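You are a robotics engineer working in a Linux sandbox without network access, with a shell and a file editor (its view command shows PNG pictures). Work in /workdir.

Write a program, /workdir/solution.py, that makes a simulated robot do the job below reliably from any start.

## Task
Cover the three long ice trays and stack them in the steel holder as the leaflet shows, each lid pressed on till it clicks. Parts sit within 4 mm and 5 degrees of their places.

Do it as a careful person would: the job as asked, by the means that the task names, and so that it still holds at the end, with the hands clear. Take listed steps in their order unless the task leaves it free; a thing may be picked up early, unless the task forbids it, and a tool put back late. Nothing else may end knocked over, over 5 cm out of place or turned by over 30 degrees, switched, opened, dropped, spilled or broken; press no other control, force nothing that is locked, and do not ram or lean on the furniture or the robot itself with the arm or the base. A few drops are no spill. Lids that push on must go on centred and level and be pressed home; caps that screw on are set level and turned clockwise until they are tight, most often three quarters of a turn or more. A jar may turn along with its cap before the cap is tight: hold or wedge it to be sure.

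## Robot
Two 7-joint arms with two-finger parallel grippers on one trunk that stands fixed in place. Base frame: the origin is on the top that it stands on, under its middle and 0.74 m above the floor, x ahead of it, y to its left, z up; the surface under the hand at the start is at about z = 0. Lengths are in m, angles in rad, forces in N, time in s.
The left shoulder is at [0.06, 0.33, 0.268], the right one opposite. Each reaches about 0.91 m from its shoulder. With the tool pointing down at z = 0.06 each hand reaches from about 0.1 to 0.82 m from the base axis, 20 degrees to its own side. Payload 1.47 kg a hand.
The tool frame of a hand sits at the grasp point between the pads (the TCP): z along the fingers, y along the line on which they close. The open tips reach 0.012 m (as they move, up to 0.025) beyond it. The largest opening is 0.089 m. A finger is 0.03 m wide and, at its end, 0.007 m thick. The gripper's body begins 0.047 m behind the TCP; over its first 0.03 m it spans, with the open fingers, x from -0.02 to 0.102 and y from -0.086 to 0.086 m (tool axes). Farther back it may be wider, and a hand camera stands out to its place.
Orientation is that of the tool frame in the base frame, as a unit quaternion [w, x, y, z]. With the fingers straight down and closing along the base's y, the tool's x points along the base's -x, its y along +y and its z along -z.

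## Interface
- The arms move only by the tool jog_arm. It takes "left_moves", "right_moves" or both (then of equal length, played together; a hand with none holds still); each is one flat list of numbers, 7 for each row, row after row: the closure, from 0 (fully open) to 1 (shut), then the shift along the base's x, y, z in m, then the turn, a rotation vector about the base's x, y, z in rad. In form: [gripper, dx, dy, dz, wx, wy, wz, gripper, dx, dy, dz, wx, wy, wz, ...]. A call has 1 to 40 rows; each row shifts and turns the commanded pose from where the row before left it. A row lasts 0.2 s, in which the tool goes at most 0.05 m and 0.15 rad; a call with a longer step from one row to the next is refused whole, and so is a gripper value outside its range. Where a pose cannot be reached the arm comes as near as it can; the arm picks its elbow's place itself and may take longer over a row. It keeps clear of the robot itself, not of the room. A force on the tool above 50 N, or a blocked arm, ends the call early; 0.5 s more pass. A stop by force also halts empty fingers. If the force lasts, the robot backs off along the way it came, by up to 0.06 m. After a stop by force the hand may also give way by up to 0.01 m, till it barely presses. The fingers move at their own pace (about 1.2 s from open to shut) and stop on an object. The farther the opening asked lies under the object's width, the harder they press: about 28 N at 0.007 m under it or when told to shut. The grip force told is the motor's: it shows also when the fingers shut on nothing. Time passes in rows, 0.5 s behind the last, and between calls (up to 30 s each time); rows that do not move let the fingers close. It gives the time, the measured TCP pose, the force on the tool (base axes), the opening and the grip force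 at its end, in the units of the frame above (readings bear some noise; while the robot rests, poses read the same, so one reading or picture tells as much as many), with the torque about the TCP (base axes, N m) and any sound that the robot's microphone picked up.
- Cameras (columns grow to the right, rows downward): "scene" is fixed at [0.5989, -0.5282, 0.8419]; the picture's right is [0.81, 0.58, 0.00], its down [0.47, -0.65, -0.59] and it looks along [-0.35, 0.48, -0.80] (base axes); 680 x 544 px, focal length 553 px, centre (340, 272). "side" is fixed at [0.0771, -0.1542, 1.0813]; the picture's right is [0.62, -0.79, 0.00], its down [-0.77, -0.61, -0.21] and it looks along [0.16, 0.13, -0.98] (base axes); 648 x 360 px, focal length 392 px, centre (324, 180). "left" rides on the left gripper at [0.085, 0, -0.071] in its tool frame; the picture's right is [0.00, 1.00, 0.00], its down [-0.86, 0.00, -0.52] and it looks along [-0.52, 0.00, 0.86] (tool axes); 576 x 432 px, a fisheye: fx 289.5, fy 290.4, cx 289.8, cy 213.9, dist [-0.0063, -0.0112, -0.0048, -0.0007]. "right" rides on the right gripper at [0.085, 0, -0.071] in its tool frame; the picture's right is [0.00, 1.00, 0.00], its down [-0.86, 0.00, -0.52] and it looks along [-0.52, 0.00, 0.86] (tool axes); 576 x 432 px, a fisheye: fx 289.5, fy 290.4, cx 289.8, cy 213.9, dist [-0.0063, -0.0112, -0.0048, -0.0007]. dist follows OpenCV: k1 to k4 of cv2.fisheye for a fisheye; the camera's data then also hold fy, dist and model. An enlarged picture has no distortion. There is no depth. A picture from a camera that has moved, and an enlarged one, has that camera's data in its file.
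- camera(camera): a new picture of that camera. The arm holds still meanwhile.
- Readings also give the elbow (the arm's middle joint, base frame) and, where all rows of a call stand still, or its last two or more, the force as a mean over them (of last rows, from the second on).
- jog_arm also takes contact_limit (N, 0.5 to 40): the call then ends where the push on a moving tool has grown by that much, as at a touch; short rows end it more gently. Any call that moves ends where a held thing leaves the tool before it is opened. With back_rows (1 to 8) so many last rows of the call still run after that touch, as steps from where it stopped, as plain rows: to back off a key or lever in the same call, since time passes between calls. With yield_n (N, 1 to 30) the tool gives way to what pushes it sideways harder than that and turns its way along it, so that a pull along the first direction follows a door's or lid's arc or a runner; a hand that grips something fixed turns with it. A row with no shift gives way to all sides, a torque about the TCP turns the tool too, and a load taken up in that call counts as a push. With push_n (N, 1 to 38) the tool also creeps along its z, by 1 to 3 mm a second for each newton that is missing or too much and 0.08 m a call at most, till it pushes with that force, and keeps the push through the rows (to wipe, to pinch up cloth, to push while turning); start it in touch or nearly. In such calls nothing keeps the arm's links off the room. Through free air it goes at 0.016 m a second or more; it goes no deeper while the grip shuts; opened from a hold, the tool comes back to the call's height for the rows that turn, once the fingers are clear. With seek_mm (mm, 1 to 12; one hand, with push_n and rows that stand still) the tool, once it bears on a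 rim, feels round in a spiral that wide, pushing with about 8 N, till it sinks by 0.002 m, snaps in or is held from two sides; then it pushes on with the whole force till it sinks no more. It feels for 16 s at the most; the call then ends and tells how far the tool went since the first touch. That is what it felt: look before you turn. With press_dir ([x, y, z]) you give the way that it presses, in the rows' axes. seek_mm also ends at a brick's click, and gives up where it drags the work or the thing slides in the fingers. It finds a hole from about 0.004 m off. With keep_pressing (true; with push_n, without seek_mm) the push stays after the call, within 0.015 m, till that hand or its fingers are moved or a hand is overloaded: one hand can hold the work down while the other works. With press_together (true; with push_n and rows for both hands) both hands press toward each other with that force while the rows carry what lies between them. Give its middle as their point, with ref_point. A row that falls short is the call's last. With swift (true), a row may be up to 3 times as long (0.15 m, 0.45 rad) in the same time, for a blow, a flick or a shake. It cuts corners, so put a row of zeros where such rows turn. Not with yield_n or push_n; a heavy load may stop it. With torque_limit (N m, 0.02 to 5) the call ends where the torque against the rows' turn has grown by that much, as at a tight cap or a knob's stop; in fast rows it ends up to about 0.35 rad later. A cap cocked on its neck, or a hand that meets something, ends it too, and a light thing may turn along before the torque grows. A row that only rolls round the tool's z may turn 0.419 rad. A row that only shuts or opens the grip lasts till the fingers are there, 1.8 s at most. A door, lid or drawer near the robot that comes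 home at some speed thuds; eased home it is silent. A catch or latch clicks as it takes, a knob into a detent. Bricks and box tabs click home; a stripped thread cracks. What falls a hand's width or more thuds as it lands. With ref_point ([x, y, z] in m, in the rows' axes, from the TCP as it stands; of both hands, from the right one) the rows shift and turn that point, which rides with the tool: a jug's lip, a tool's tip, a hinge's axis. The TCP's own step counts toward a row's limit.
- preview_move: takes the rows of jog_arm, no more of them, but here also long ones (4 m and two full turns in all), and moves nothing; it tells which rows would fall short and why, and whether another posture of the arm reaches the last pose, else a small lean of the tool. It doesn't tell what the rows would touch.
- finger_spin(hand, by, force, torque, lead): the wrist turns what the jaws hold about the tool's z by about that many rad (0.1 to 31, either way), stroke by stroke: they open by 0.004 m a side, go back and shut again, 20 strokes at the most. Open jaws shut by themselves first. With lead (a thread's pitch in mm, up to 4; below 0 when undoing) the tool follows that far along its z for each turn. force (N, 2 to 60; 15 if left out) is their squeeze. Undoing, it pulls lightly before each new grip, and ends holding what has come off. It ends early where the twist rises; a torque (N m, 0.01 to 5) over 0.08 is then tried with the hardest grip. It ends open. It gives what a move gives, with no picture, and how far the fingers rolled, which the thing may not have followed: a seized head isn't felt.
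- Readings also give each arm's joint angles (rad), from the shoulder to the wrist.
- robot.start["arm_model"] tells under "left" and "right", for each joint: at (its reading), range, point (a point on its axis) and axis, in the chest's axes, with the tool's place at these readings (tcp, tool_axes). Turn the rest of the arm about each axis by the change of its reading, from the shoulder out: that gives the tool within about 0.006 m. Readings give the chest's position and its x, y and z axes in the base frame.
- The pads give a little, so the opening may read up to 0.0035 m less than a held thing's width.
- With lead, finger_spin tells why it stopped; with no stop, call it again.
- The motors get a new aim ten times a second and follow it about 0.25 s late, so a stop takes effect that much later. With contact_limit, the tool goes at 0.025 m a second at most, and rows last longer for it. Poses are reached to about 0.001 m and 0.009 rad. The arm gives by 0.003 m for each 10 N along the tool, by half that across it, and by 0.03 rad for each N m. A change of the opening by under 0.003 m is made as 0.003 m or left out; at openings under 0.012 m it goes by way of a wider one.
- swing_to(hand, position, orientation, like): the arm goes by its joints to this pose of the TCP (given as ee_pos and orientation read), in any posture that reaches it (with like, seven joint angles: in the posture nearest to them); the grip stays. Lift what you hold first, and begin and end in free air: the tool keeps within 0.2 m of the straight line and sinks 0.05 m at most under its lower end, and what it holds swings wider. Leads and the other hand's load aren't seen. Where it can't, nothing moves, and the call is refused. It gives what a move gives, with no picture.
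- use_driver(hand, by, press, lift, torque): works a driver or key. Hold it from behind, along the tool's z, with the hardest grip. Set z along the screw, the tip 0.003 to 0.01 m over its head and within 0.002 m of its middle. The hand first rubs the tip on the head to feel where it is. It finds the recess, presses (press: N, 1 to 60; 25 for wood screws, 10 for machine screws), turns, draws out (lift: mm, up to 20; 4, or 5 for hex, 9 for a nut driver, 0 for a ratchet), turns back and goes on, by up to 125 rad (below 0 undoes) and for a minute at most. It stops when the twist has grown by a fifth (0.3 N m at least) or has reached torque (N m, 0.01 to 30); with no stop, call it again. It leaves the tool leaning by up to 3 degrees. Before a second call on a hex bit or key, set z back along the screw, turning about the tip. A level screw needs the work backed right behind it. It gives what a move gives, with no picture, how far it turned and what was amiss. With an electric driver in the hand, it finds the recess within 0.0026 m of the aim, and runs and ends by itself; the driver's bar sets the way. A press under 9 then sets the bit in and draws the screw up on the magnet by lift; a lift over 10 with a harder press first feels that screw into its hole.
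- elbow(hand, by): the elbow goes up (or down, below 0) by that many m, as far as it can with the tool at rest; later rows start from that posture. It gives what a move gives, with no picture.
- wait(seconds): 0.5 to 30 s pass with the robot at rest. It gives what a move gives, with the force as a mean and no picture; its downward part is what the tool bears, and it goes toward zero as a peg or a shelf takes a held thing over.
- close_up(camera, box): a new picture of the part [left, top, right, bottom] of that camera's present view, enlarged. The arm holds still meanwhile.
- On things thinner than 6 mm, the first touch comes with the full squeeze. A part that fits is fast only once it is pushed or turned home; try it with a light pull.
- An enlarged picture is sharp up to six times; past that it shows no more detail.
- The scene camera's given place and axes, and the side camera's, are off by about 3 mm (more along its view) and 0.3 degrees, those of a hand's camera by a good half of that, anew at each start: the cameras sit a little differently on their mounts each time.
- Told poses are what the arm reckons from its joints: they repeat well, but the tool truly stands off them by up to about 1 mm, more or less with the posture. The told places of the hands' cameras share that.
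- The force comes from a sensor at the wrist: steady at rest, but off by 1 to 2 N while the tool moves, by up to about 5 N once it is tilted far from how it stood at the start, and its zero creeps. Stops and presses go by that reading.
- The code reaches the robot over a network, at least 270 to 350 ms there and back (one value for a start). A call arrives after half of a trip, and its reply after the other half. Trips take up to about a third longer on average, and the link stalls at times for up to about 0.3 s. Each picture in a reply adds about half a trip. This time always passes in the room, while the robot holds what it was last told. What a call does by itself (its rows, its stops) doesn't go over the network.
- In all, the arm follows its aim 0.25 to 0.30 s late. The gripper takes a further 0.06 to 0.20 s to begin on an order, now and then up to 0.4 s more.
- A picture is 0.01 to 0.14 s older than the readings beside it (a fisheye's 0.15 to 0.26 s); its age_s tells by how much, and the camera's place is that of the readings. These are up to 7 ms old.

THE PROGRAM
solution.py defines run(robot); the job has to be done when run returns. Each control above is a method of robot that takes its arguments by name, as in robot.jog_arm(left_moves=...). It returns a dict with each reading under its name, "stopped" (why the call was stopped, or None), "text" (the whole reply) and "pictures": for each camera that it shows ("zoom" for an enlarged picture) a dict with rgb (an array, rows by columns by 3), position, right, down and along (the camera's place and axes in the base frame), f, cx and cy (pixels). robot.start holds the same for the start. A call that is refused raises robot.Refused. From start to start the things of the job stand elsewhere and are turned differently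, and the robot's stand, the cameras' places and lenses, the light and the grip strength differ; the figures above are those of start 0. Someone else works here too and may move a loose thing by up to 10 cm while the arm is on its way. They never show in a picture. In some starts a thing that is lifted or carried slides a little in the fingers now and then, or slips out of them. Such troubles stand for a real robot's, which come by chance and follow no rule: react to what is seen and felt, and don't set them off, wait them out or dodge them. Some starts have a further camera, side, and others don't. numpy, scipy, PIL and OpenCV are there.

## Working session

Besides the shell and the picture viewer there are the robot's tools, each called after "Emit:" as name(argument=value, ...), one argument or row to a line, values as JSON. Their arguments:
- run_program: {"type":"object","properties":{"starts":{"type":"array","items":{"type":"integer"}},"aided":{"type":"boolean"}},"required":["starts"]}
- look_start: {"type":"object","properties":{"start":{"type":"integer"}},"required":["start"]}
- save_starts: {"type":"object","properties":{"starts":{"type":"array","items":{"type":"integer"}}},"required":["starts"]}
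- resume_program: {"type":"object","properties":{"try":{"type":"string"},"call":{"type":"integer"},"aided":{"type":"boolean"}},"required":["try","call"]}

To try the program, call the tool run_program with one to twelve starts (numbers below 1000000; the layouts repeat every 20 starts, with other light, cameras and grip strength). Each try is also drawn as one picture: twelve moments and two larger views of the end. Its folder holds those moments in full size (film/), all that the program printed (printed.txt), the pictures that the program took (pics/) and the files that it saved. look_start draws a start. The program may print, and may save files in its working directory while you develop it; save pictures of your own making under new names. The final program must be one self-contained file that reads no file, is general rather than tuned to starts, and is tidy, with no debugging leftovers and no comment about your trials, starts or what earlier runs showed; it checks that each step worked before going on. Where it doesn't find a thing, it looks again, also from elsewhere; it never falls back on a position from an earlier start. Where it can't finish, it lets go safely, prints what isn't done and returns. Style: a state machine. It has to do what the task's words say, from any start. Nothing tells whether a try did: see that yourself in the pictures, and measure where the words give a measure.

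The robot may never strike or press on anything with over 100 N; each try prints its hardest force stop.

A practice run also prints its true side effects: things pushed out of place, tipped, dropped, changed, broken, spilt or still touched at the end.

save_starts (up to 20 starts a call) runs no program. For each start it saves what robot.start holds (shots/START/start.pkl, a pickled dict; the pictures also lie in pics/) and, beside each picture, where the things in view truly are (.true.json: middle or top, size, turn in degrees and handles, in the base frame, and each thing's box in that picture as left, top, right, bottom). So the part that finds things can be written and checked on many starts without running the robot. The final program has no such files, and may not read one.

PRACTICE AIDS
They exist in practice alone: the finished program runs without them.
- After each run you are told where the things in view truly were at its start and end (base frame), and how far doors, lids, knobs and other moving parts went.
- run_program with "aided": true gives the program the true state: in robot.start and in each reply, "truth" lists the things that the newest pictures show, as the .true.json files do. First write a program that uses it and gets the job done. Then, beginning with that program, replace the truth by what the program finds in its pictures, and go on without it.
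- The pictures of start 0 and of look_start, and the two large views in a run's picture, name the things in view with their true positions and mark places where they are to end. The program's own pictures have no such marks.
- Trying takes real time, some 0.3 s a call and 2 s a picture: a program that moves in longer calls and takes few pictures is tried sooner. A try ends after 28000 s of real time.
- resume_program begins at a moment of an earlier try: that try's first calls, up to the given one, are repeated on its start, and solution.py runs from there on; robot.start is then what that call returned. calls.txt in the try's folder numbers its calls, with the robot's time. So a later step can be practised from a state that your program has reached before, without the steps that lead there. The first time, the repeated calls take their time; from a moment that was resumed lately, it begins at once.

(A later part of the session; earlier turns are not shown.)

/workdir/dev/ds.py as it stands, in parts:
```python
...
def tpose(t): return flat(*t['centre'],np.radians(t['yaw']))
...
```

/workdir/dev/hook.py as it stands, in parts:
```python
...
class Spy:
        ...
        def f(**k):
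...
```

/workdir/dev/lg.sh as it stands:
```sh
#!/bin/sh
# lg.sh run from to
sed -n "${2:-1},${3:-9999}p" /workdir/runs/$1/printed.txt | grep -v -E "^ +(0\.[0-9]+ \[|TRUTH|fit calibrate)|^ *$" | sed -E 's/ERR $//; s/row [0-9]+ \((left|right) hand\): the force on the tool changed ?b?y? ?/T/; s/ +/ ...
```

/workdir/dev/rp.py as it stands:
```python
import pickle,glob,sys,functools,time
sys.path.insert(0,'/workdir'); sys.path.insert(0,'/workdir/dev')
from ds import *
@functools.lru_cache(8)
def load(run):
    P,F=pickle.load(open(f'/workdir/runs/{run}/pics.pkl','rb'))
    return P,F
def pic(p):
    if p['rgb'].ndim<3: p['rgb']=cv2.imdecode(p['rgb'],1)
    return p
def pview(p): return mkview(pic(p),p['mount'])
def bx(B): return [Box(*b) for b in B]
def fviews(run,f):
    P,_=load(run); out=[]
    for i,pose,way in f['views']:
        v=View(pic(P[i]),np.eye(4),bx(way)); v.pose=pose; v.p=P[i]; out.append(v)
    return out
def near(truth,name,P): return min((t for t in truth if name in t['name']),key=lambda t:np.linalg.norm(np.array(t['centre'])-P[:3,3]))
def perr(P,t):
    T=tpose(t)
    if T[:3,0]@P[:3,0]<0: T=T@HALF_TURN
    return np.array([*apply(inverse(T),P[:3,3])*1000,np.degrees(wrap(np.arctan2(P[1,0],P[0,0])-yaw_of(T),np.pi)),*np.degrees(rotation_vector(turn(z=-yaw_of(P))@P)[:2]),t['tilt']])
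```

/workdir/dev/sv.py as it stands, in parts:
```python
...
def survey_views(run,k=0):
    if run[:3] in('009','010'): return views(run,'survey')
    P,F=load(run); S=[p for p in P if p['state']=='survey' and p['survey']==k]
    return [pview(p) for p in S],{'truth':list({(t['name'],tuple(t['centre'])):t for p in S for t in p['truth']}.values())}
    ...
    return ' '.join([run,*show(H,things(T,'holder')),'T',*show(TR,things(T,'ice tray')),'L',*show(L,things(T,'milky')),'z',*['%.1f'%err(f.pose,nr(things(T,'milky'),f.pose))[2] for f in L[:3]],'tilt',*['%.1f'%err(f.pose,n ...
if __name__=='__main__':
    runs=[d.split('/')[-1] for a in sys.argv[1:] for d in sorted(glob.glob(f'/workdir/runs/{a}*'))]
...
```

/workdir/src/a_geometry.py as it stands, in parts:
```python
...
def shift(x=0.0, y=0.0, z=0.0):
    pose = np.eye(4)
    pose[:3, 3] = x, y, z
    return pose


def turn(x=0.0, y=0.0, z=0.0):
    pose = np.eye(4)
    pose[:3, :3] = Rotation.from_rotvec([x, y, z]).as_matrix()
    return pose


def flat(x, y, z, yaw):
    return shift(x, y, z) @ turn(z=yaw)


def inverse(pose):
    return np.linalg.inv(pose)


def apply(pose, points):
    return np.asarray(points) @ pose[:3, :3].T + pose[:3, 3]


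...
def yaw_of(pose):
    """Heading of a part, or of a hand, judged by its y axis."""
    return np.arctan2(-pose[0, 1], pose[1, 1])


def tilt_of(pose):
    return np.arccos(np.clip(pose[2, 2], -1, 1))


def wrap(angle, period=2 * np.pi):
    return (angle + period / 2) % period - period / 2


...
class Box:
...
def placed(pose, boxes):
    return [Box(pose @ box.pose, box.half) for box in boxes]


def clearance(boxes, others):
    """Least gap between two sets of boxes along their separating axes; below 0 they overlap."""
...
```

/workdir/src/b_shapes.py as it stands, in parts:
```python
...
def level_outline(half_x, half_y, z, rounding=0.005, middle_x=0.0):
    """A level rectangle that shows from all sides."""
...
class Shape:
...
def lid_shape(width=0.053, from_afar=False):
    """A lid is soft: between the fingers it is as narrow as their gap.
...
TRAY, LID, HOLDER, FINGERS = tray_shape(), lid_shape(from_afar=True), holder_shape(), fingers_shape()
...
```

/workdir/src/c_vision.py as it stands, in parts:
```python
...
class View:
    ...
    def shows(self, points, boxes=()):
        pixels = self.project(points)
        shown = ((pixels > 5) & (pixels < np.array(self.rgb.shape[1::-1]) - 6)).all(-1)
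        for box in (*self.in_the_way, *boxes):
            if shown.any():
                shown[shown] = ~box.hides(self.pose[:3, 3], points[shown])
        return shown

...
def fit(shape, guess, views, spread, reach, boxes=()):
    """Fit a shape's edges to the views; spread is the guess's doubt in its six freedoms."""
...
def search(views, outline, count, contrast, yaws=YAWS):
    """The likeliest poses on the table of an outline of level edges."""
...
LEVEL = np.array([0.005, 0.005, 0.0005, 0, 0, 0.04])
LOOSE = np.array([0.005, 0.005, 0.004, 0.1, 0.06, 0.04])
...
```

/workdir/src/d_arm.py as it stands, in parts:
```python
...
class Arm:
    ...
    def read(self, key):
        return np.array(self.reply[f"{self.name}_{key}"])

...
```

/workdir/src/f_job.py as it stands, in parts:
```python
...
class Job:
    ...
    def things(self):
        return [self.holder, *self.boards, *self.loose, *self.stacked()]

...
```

View /workdir/pics/inholder.png

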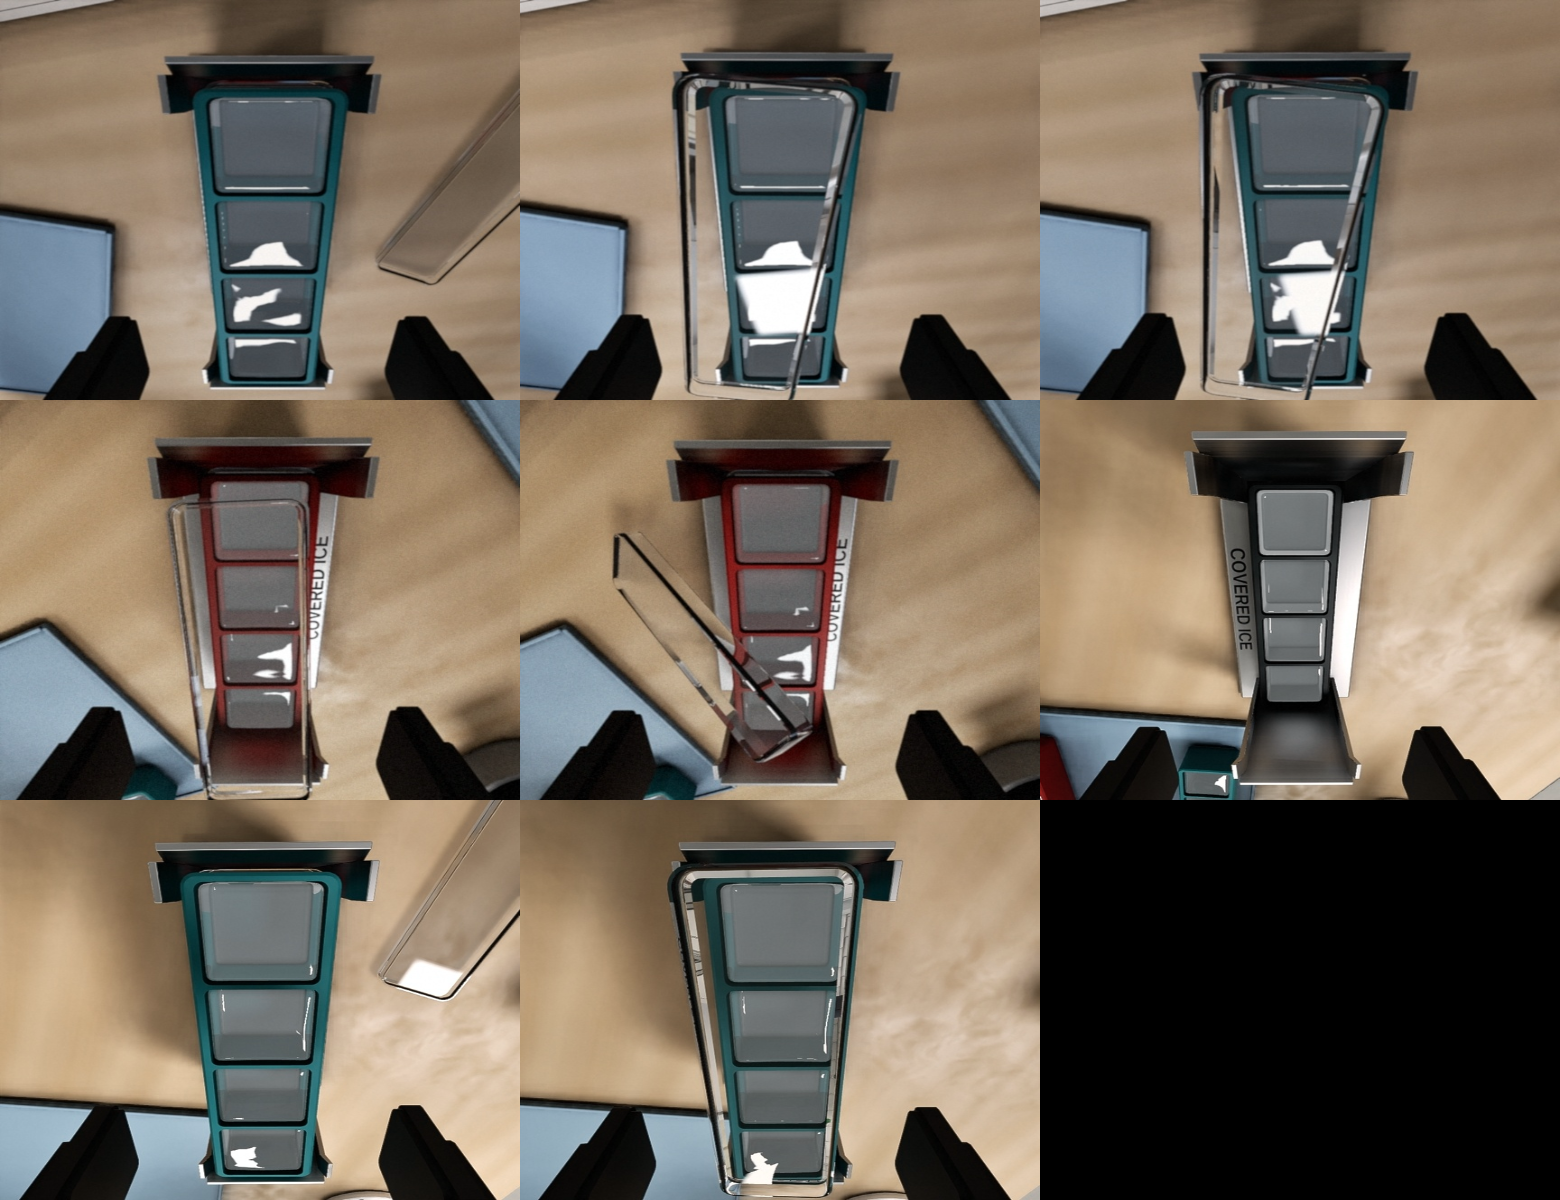

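```bash
cd /workdir && cat > dev/slips.py <<'E'
import glob,re,sys
for d in sorted(glob.glob('/workdir/runs/0*')):
    if d.split('/')[-1]<(sys.argv[1] if len(sys.argv)>1 else '0'): continue
    try: L=open(d+'/printed.txt').read().split('\n')
    except: continue
    lvl=None
    for i,l in enumerate(L):
        m=re.match(r'\[(\d+)s call (\d+)\] (\w+) (\d)',l)
        if m:
            lvl=int(m[4]); t=int(m[1])
            if m[3] in('pick','retake'): t0=t
        if 'slipped out' in l and not L[i-1].startswith('inject'):
            t1=re.match(r'\[(\d+)s',L[i+1]); tr=next((x for x in L[i:] if 'TRUTH' in x),None)
            name=['black','milky','red i','milky','teal ','milky'][lvl]; out=''
            if tr:
                T=eval(tr.strip()[6:]); H=[t for t in T if 'free' in t[0]]
                out=[(round(((t[1][0]-H[0][1][0])**2+(t[1][1]-H[0][1][1])**2)**.5*1000),round(t[1][2]*1000),t[3]) for t in T if t[0]==name and H and not(name=='milky' and t[3]==0 and round(t[1][2]*1000) in [21,22]+[47,89][:lvl//2])]
            print(d.split('/')[-1],name,lvl,l.split(':')[0],int(t1[1])-t0 if t1 else '',out)
E
python3 dev/slips.py; ls runs | cut -c1-3 | uniq -c | tr '\n' ' '
```

```text
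017_start22 milky 1 insert 27 [(280, 20, 4), (0, 48, 0), (219, 19, 6)]
018_start31 black 0 insert 21 [(1, 29, 1)]
018_start31 milky 1 insert 28 [(450, 20, 4), (0, 48, 0), (404, 19, 6)]
019_start35 milky 5 carry 13 [(388, 15, 6)]
020_start30 milky 3 pick 9 [(325, 18, 11)]
020_start40 milky 5 pick 11 [(315, 7, 0)]
020_start45 milky 1 set_aside 38 [(311, 17, 7), (366, 20, 4)]
021_start47 black 0 set_down 35 []
021_start47 milky 3 set_aside 19 []
021_start50 milky 5 insert 26 []
021_start54 teal  4 pick 11 []
021_start56 milky 5 pick 9 []
021_start57 black 0 insert 27 []
025_start48 red i 2 pick 9 [(319, 28, 0)]
028_start42 black 0 hand_over 32 [(165, 24, 90)]
028_start42 black 0 carry 108 [(2, 33, 90)]
028_start43 milky 3 retake 12 [(286, 18, 13), (49, 73, 50)]
028_start44 milky 1 pick 10 [(247, 19, 6)]
028_start44 teal  4 hand_over 16 [(611, 24, 90)]
028_start45 milky 5 hand_over 30 [(441, 13, 176)]
028_start46 black 0 insert 26 [(0, 28, 0)]
028_start46 milky 5 retake 12 [(13, 138, 175)]
028_start46 milky 5 retake 11 [(12, 138, 175)]
028_start46 milky 5 retake 10 [(11, 138, 175)]
028_start47 milky 1 insert 27 [(1, 48, 0), (387, 16, 12)]
028_start47 milky 3 carry 16 [(244, 7, 0)]
      1 002       1 003       1 004       1 005       2 006       1 007       1 008      10 009       8 010       2 011       1 012       1 013       1 014       1 015       6 016       6 017       8 018      12 019      10 020      12 021       1 022       2 023       1 024       3 025       1 026       1 027       8 028 
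```

```bash
cd /workdir/dev && cat > t4.py <<'E'
from sv import *
SEAT_HEIGHTS = (0.028, 0.0465, 0.0705, 0.089, 0.113, 0.1315)
def filled(count):
    return Shape(HOLDER.edges, HOLDER.boxes + [Box(shift(z=z), (LID if i%2 else TRAY).half + (0, 0.003, 0)) for i,z in enumerate(SEAT_HEIGHTS[:count])], HOLDER.likelihood)
def one(a):
    run,call=a; P,F=load(run); p=[q for q in P if q['call']==call][0]; lvl=p['level']
    V,T=survey_views(run,p['survey']); t0=time.time()
    H=at_h(tpose(things(p,'holder')[0])); H=fit(filled(lvl),H,V,LEVEL,0.006).pose
    hb=placed(H,filled(lvl).boxes); hb2=placed(H,HOLDER.boxes)
    V=[v for v in V if v.shows(apply(H,[[-.07,0,.13],[0,0,.13],[.07,0,.13]])).any()]+[pview(p)]
    tr=[(apply(inverse(H),t['centre'])*1000,np.degrees(wrap(np.radians(t['yaw'])-yaw_of(H),np.pi)).round(),t['tilt']) for t in things(T,'milky') if t['centre'][2]>SEAT_HEIGHTS[lvl]-0.02]
    out=[]
    for shape in (LID,lid_shape(),replace(lid_shape(),likelihood=colour_step)):
        drop=0.138-SEAT_HEIGHTS[lvl]-0.004; fits=[]
        for y,yaw,end in itertools.product((-.012,0,.012),(-.12,0,.12),(0,1,-1) if lvl<5 else (0,)):
            g=H@flat(end*0.015,y,0.138-abs(end)*drop/2,yaw)@turn(y=-end*drop/0.17)
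            fits.append(fit(shape,g,V,np.array([.006,.005,.004,.1,.05,.05]),0.016,hb2))
        b=max(fits,key=lambda f:f.score); m=inverse(H)@b.pose
        out.append('\n    %.2f %s %s'%(b.score,m[:3,3]*1000,np.degrees([yaw_of(m),tilt_of(m)])))
    return run,call,lvl,len(V),tr[:1],round(time.time()-t0),*out
def at_h(p): return shift(z=-p[2,3])@p
if __name__=='__main__':
    A=[('028_start46',c) for c in (421,570,649)]+[('028_start43',c) for c in (600,680)]+[('028_start45',c) for c in (164,540,692)]
    with Pool(2) as p:
        for r in p.imap(one,A): print(*r)
E
python3 t4.py
```

```text
028_start46 421 5 8 [] 5 
    0.25 [ -2.59  -7.39 127.6 ] [-2.6   5.28] 
    0.30 [ -2.42  -5.83 123.57] [-0.34 11.2 ] 
    0.68 [ -0.04   0.73 124.92] [-0.26  6.99]
028_start46 570 5 8 [(array([ -1.21,  11.34, 138.24]), np.float64(-5.0), 177)] 5 
    0.57 [ -7.46  12.17 136.72] [-5.23  4.91] 
    0.53 [ -5.69  12.02 134.27] [-5.48 10.32] 
    0.79 [ -3.79  11.45 129.43] [-5.35  0.29]
028_start46 649 5 5 [(array([ -2.14,  11.93, 137.39]), np.float64(-7.0), 175)] 4 
    0.70 [ -2.18  12.3  136.53] [-7.48  4.43] 
    0.68 [ -2.09  12.31 136.51] [-7.44  4.44] 
    0.84 [ -1.1   12.96 136.73] [-7.6   8.54]
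028_start43 600 3 7 [(array([-11.01,   4.23, 117.02]), np.float64(3.0), 13)] 13 
    0.81 [-11.47   4.44 117.91] [ 3.04 12.93] 
    0.78 [-11.49   4.48 117.92] [ 3.05 13.01] 
    0.86 [-11.75   4.63 117.83] [ 1.47 14.43]
028_start43 680 3 9 [(array([-13.47,  45.64,  72.33]), np.float64(47.0), 50)] 16 
    0.19 [ -3.21  -3.67 104.14] [-1.08  7.94] 
    0.27 [ -2.8   -0.62 124.29] [ 0.19 13.72] 
    0.49 [ -6.12  -1.64 106.25] [-0.48 15.05]
028_start45 164 1 7 [] 13 
    0.24 [ 2.27  4.76 93.13] [-0.6  22.94] 
    0.23 [ -7.32 -10.92  91.31] [-1.04 26.23] 
    0.45 [ -5.74  -3.25 131.32] [0.59 5.19]
028_start45 540 5 9 [] 6 
    0.52 [  0.92   4.33 119.27] [0.29 8.46] 
    0.43 [  0.8    5.08 121.58] [ 0.17 15.23] 
    0.64 [  4.9    6.69 121.54] [0.03 6.3 ]
028_start45 692 5 9 [(array([ -0.43,  -2.58, 136.87]), np.float64(0.0), 177)] 3 
    0.72 [ -0.33  -3.09 138.5 ] [0.39 5.61] 
    0.72 [ -0.4   -3.17 138.52] [0.45 5.62] 
    0.80 [ -1.45  -3.   138.17] [1.08 4.3 ]
```

```bash
cd /workdir/dev && cat > t5.py <<'E'
from t4 import *
run='028_start42'; P,F=load(run); k=P[-1]['survey']; lvl=P[-1]['level']
for k in (k,k-1):
    V,T=survey_views(run,k)
    H=at_h(tpose(things(T,'holder')[0])); hb=placed(H,HOLDER.boxes+[Box(shift(z=z), (LID if i%2 else TRAY).half) for i,z in enumerate(SEAT_HEIGHTS[:lvl])])
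    print(lvl,[(apply(inverse(H),t['centre'])*1000,np.degrees(wrap(np.radians(t['yaw'])-yaw_of(H),np.pi)).round(),t['tilt']) for t in things(T,'milky')])
    for z in (0.018,0.008):
      for g in search(V, level_outline(0.087, 0.026, z + 0.005), 20, 0.04):
        b=fit(LID, g @ shift(z=z), V, LOOSE, 0.014, hb); m=inverse(H)@b.pose
        if b.score>.35: print(z,'%.2f %s %s'%(b.score,m[:3,3]*1000,np.degrees([yaw_of(m),tilt_of(m)])),clearance([Box(b.pose,b.shape.half-(.005,.005,.003))],hb))
E
python3 t5.py; grep -n inject ../runs/028_start42/printed.txt
```

```text
5 [(array([-0., -0., 89.]), np.float64(0.0), 0), (array([ 0.63,  0.78, 47.  ]), np.float64(0.0), 0), (array([ 28.71, -56.71,  12.  ]), np.float64(-1.0), 171)]
0.018 0.40 [-228.13 -289.86    7.96] [-37.55   6.08] 0.24926402130089387
0.018 0.39 [-119.58 -146.92    7.04] [-37.47   4.06] 0.06988376383104272
0.018 0.40 [-176.33 -103.49    7.06] [-37.42   3.79] 0.06993318905121508
0.018 0.41 [-285.35 -245.93    8.09] [-37.58   6.12] 0.24929825418736498
0.018 0.42 [ 28.57 -57.79  10.48] [-0.87  4.84] -0.0007750047392409091
0.008 0.85 [-16.21 -21.01   0.29] [0.07 5.24] -0.006007803110515899
0.008 0.40 [-228.12 -289.89    7.9 ] [-37.55   6.08] 0.24928343319697724
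0.008 0.41 [-285.41 -245.93    7.99] [-37.56   6.13] 0.24932958847119155
0.008 0.39 [-124.73 -142.94    7.02] [-37.43   4.12] 0.06988355050099448
0.008 0.40 [-176.35 -103.48    7.02] [-37.42   3.78] 0.06993505893579974
0.008 0.42 [ 31.01 -58.49   6.26] [-0.56  2.86] -0.008215440741499469
0.008 0.79 [-18.03   0.83   6.76] [-0.09  2.45] -0.010504103905273322
0.008 0.36 [13.47 26.21  6.86] [0.09 1.36] -0.01018846687006933
5 [(array([-263.09,  -94.49,   20.  ]), np.float64(81.0), 4), (array([ 0.63,  0.78, 48.  ]), np.float64(0.0), 0), (array([ 28.71, -56.71,  12.  ]), np.float64(-1.0), 171)]
0.018 0.66 [-263.65  -96.84   19.07] [81.03  3.68] 0.12724678615733243
0.018 0.54 [-19.64   0.69   8.6 ] [0.53 2.47] -0.010286153140268248
0.018 0.36 [212.57 147.79  24.16] [45.92 15.45] 0.06725751518017598
0.018 0.46 [ 27.96 -53.05  14.92] [-0.75  4.38] -0.0018610059594197492
0.018 0.35 [-285.14 -245.96   10.11] [-37.52   5.99] 0.24917234835898203
0.008 0.66 [-263.66  -96.81   19.  ] [81.06  3.67] 0.12729908659914135
0.008 0.50 [ 28.92 -58.61   9.81] [-1.13  1.36] -0.002301706030013401
0.008 0.40 [-287.03 -245.89    3.49] [-37.32   8.23] 0.25018443549307634
0.008 0.40 [-228.76 -290.49    3.12] [-37.35   7.95] 0.25025978256097675
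0.008 0.71 [-6.87  0.41  5.03] [-0.92  3.69] -0.009544477484808722
0.008 0.37 [-126.17 -142.78    7.24] [-37.41   5.25] 0.0706139763985654
0.008 0.58 [8.1  1.47 6.47] [-0.21  5.19] -0.007019341266253783
28:inject: black tray carry [([0.283, 0.113, 0.032], 99)]
161:inject: lid carry [([0.231, -0.253, 0.02], 4), ([0.347, -0.331, 0.02], 4), ([0.434, -0.04, 0.012], 171)]
206:inject: lid insert [([0.231, -0.253, 0.02], 4), ([0.376, -0.013, 0.048], 0), ([0.434, -0.04, 0.012], 171)]
```

```bash
cd /workdir && for r in $(grep -l "retake [135]" runs/0*/printed.txt); do echo $r; grep -B5 -A4 "retake [135]" $r | grep -v parked | cut -c1-170 | head -12; done 2>/dev/null | head -70; sed -n 705,722p runs/028_start45/calls.txt | cut -c1-200
```

```text
runs/023_start49/printed.txt
     jog {'contact_limit': 3} row 3 (left hand): the force on the tool changed by | heard None z 0.0825 [29.2 -0.7 20.6] F [-0.6  0.3  0.4] 0.0436 0.0
     felt 0.044 6.0
     jog {'contact_limit': 3} row 11 (left hand): the force on the tool changed b | heard None z 0.0763 [29.2 -0.5 14.4] F [-0.4  0.4  0.3] 0.0196 0.1
     jog {'contact_limit': 3} row 3 (left hand): the force on the tool changed by | heard None z 0.0762 [29.3 -0.5 14.3] F [-0.5  0.8  0.5] 0.0196 0.1
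     felt 0.02 0.4
[526s call 303] retake 1
[541s call 307] hand_over 1
     fit fit_held 0.93 moved [ 0.4  0.1 -1.9  0.   0.3 -0.3] ERR [ -0.1  -0.   -2.   -0.1  23.3 157. ]
     fit measure_tray 0.85 moved [ 1.2  0.7  0.3 -0.  -0.4  0. ] ERR [ 1.3 -0.2  0.3  0.4  0.4  0. ]
[579s call 323] carry 1
--
     jog {'push_n': 18}  | heard None z 0.1606 [-1.6  1.9  8.3] F [-1.2  3.  17.4] 0.02 1.3
runs/025_start55/printed.txt
     felt 0.044 5.5
     jog {'contact_limit': 3} row 11 (left hand): the force on the tool changed b | heard None z 0.1631 [ 1.3 -0.2  7.7] F [-0.1  0.6  1.6] 0.02 0.8
     jog {'contact_limit': 3} row 3 (left hand): the force on the tool changed by | heard None z 0.1631 [ 1.2 -0.2  7.7] F [-0.3  0.3  1.5] 0.02 0.7
     felt 0.02 2.3
[1396s call 837] retake 5
[1406s call 841] hand_over 5
     fit fit_held 0.93 moved [ 0.  -0.1 -2.1 -0.  -0.2  0.2] ERR [ -0.3   1.   -1.9   0.   22.8 157. ]
     fit measure_tray 0.84 moved [ 0.6 -0.5  0.1  0.   0.  -0.2] ERR [ 0.7 -0.4  0.1  0.4  0.1  0. ]
runs/028_start43/printed.txt
     jog {'contact_limit': 3} row 13 (left hand): the force on the tool changed b | heard None z 0.1459 [-0.5  2.5 43.9] F [-0.2 -0.2  1.2] 0.0435 0.1
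     jog {'contact_limit': 3} row 3 (left hand): the force on the tool changed by | heard None z 0.1460 [-0.7  1.6 44. ] F [-0.6 -0.5  1.5] 0.0435 0.1
     jog {'contact_limit': 3} row 2 (left hand): the force on the tool changed by | heard None z 0.1483 [ 0.1  1.4 46.3] F [-0.2 -0.4  1.1] 0.0195 0.8
     jog {'contact_limit': 3} row 3 (left hand): the force on the tool changed by | heard None z 0.1482 [-0.   1.4 46.2] F [ 0.3 -0.3  1.1] 0.0195 0.1
[959s call 615] retake 3
retake: the part slipped out of the fingers
[971s call 619] recover 3
[980s call 624] survey 3
runs/028_start45/printed.txt
     jog {'push_n': 18}  | heard None z 0.1632 [-1.   2.3 18.7] F [-0.5  1.8 18.3] 0.0199 0.4
     jog {'push_n': 25}  | heard None z 0.1631 [-1.7  2.9 18.6] F [-0.4  3.8 24.7] 0.0199 0.2
     jog {'push_n': 32}  | heard None z 0.1630 [-2.   2.8 18.5] F [ 0.7  2.6 30.1] 0.0199 0.3
     jog {'push_n': 38}  | heard None z 0.1628 [-2.6  2.6 18.3] F [-0.7  3.6 38.4] 0.0199 1.9
[1035s call 716] retake 5
[1046s call 720] carry 5
     fit carry 0.78 moved [-0.1  0.5  0.  -0.  -0.  -0. ] ERR [ 0.6 -0.1  0.  -0.2  0.   0. ]
     fit fit_held 0.99 moved [-1.1  0.3  1.6  0.1 -0.1  0. ] ERR [ -0.    0.   -1.5  -0.3   0.1 179. ]
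[1055s call 731] insert 5
--
     jog {'contact_limit': 3} row 7 (left hand): the force on the tool changed by | heard None z 0.1677 [-0.8  0.4 24.8] F [0.8 0.7 0.9] 0.0437 0.0
     jog {'contact_limit': 3} row 3 (left hand): the force on the tool changed by | heard None z 0.1676 [-0.8  0.4 24.7] F [0.6 0.7 1.2] 0.0437 0.3
runs/028_start46/printed.txt
     jog {'contact_limit': 3} row 13 (left hand): the force on the tool changed b | heard None z 0.1595 [ 0.5  1.7 15. ] F [0.1 0.1 0.9] 0.044 0.1
     jog {'contact_limit': 3} row 3 (left hand): the force on the tool changed by | heard None z 0.1595 [ 0.2  1.5 15. ] F [ 0.1 -0.2  0.6] 0.044 0.0
     jog {'contact_limit': 3} row 5 (left hand): the force on the tool changed by | heard None z 0.1714 [ 0.8  1.1 26.9] F [0.4 0.4 1.1] 0.02 0.2
     jog {'contact_limit': 3} row 3 (left hand): the force on the tool changed by | heard None z 0.1712 [ 0.5  1.5 26.7] F [ 0.4 -0.4  0.7] 0.02 0.1
[864s call 587] retake 5
     jog {'contact_limit': 4} row 10 (left hand): the force on the tool changed b | heard None z 0.1581  F [ 0.  -0.3  1. ] 0.074 0.0
retake: the part slipped out of the fingers
[876s call 592] recover 5
--
     jog {'contact_limit': 3} row 13 (left hand): the force on the tool changed b | heard None z 0.1590 [ 4.   0.3 14.5] F [0.2 0.6 1.4] 0.044 0.1
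     jog {'contact_limit': 3} row 2 (left hand): the force on the tool changed by | heard None z 0.1592 [ 4.1  0.4 14.7] F [0.  0.2 1.5] 0.044 0.0
     jog {'contact_limit': 3} row 5 (left hand): the force on the tool changed by | heard None z 0.1715 [ 4.3  1.4 27. ] F [ 1.  -0.8  2.1] 0.02 0.9
705 1017.4 s jog_arm
706 1019.2 s jog_arm
707 1021.1 s jog_arm
708 1022.9 s jog_arm
709 1024.8 s jog_arm
710 1026.6 s jog_arm
711 1027.8 s jog_arm
712 1028.9 s jog_arm
713 1029.2 s preview_move
714 1032.8 s jog_arm
715 1033.4 s preview_move
716 1035.4 s jog_arm
717 1038.8 s jog_arm
718 1041.9 s jog_arm
719 1043.7 s jog_arm
720 1045.8 s jog_arm
721 1046.1 s preview_move
722 1046.4 s preview_move
```

```bash
cd /workdir/dev && cat > t6.py <<'E'
from sv import *
for run,call in (('023_start49',307),('025_start55',841),('028_start45',720)):
    P,F=load(run); p=[q for q in P if q['call']>call][0]
    t=near(p['truth'],'milky',p['tool']); print(run,p['state'],p['gap'],apply(inverse(p['tool']),t['centre'])*1000,t)
E
python3 t6.py; grep -n "def retake" -A14 ../runs/023_start49/solution.py; grep -n "def choose_grasp" -A8 ../runs/023_start49/solution.py; dev=1; ./lg.sh 028_start45 240 330 170 | tail -48
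```

```text
023_start49 hand_over 0.0532 [-29.69   0.08  12.96] {'name': 'long milky lid', 'centre': [0.3, 0.493, 0.237], 'size': [0.177, 0.053, 0.013], 'yaw': 90.0, 'tilt': 157, 'foot_top_z': [0.196, 0.278]}
025_start55 hand_over 0.0533 [-29.55  -1.13  13.31] {'name': 'long milky lid', 'centre': [0.301, 0.493, 0.237], 'size': [0.177, 0.053, 0.013], 'yaw': -90.0, 'tilt': 157, 'foot_top_z': [0.197, 0.278]}
028_start45 carry 0.053 [1.04 0.29 9.9 ] {'name': 'long milky lid', 'centre': [0.355, 0.08, 0.19], 'size': [0.177, 0.053, 0.013], 'yaw': 111.0, 'tilt': 179, 'foot_top_z': [0.183, 0.197]}
1367:    def retake(self):
1368-        """Lift a part that is not home out of the holder, to put it in anew."""
1369-        self.count_retake()
1370-        tool = self.grasp.part.pose @ self.hold
1371-        self.arm.move(at_height(tool, TRAVEL_HEIGHT))
1372-        self.take(tool)
1373-        if self.wanted == "lid" and abs(self.arm.gap - TRAYS.held_gap) < 0.003:
1374-            self.let_go()
1375-            self.report_bare_tray()
1376-        self.arm.rise(step=0.01)
1377-        return self.onward()
1378-
1379-    def advance(self):
1380-        self.astray, self.failed_grasps, self.repeats, self.retakes = False, [], 0, 0
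1381-        self.arm.park()
1140:    def choose_grasp(self, parts):
1141-        self.lie, things = parts[0].lie, [self.holder, *self.boards, *self.loose]
1142-        grasp = plan_grasp(self.arms, parts, self.kind, things, self.holder, self.seat, self.failed_grasps)
1143-        if grasp is None:
1144-            raise Trouble(f"there is no way to take the {self.wanted}")
1145-        grasp.arm.grip(grasp.opening)
1146-        self.adopt(grasp)
1147-
1148-    def adopt(self, grasp):
 lid 0.66 [515.1 425.2 12.7] [ -0.5 -2.4 -0.3 0.2 8.9 176. ]
[1172s call 826] plan 5
 grasp left off [ -0. 0. -11.] lean -0.00 open 0.074 True UPRIGHT strain 0.00
[1187s call 828] sight_holder 5
 fit measure_tray 0.85 moved [-3.8 -1.6 0. 0.1 0. 0.1] ERR [ 0.7 -0.7 0. -0.2 0.1 0. ]
[1190s call 830] approach 5
 fit approach 0.40 moved [ 0.6 1.6 -0.1 -0. -0. -0.1] ERR [ 0.1 -0.8 -0.6 0.1 9. 176. ]
[1201s call 833] pick 5
[1210s call 837] carry 5
 fit carry 0.75 moved [-2.3 0.4 -0. -0. -0. 0. ] ERR [ 0.6 -0.1 -0. -0.2 0. 0. ]
 fit fit_held 0.87 moved [ 1.4 -0.3 -1.1 0. -0.2 0.1] ERR [ 0.6 0.4 0.9 -0.1 0.2 173. ] x1
[1221s call 848] insert 5
[1224s call 850] set_down 5
 jog {'contact_limit': 4} T z 0.1570 [-0.8 -0.2 11.4] F [1.4 0.2 0.8] 0.0386 2.2
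 jog {'contact_limit': 4} T z 0.1570 [-0.6 -0.2 11.4] F [1. 0.5 1.5] 0.0386 2.1
[1233s call 857] press_lid 5
 jog {'contact_limit': 3} T z 0.1674 [ 1.2 -0.4 21.8] F [0.9 0.3 0.9] 0.0437 0.0
 jog {'contact_limit': 3} T z 0.1673 [ 1.1 -0.4 21.7] F [1. 0.5 1. ] 0.0441 0.5
 jog {'contact_limit': 3} T z 0.1610 [ 1.4 -0.3 15.4] F [1.4 0.3 0.6] 0.0195 0.0
 jog {'contact_limit': 3} T z 0.1610 [ 1.7 -0.4 15.4] F [1.4 0. 0.4] 0.0195 0.1
 parked left [ 1.1 -1.7 -0.9 2.3 -0.8 2. -1.1]
[1261s call 874] retake 5
[1272s call 878] hand_over 5
 parked left [ 1.1 -1.7 -0.9 2.3 -0.8 2. -1.1]
 fit fit_held 0.95 moved [-0.1 -0. -0.2 -0. -0.5 0.2] ERR [ 0.3 -0.1 -1.6 0.3 22.5 157. ] x1
 fit measure_tray 0.87 moved [-1.7 -1.9 -0. 0.1 -0.2 0.1] ERR [ 1.1 0.4 -0. -0.2 0.2 0. ]
 parked right [ 1.1 -1.7 -0.9 2.3 -0.8 2. -1.1]
 parked left [ 1. -1.7 -0.9 2.3 -0.8 2. -1.1]
 parked right [ 1. -1.6 -0.9 2.3 -0.7 1.9 -1.1]
[1321s call 900] carry 5
 fit carry 0.44 moved [-0.6 0.1 -0. -0. -0. -0.1] ERR [ 0.2 -0.1 -0. -0.4 0. 0. ]
 fit fit_held 0.98 moved [ 7.4 -0.4 -1.8 -0.1 -0.8 -0.1] ERR [ 0.3 -0.4 -1.4 -0.1 0.7 2. ] x1
[1334s call 911] insert 5
[1337s call 913] set_down 5
 jog {'contact_limit': 4} T z 0.1467 [-0.3 0.3 0.5] F [-0.2 -0.9 2.2] 0.053 27.8
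 jog {'contact_limit': 4} T z 0.1461 [-0.4 0.4 -0.1] F [-0.5 -0.6 2.4] 0.053 27.3
[1345s call 917] press_lid 5
 jog {'contact_limit': 3} T z 0.1628 [-7. -1.2 16.6] F [0. 0.6 1.2] 0.0437 0.1
 jog {'contact_limit': 3} T z 0.1628 [-7.1 -1.1 16.6] F [0.2 0.3 1.2] 0.0437 0.4
 jog {'contact_limit': 3} T z 0.1619 [-6.8 -0.5 15.7] F [0.6 0. 0.9] 0.0195 0.0
 jog {'contact_limit': 3} T z 0.1619 [-7.2 -0.3 15.7] F [ 0. -0.1 1.2] 0.0195 0.1
 jog {'push_n': 10}  z 0.1614 [-7.4 -0.7 15.2] F [ 0.5 -0.1 8. ] 0.0195 0.1
 jog {'push_n': 18} | heard snap z 0.1602 [-7.8 -0.4 14. ] F [-0.4 -3.8 17.5] 0.0199 1.7
[1369s call 931] advance 6
 parked right [ 0.9 -1.5 -1. 2.3 -0.7 1.8 -1.2]
All three trays are covered and stacked.
FINAL [(-0.4, -0.9, 28, 0, 0), (-0.4, -0.9, 47, 0, 0), (0.6, -1.3, 71, 0, 0), (0.6, -1.3, 89, 0, 0), (0.2, -2.2, 113, 0, 0), (0.2, -2.2, 132, 0, 0)]
RESULT 6 setbacks 7 cpu 127
```

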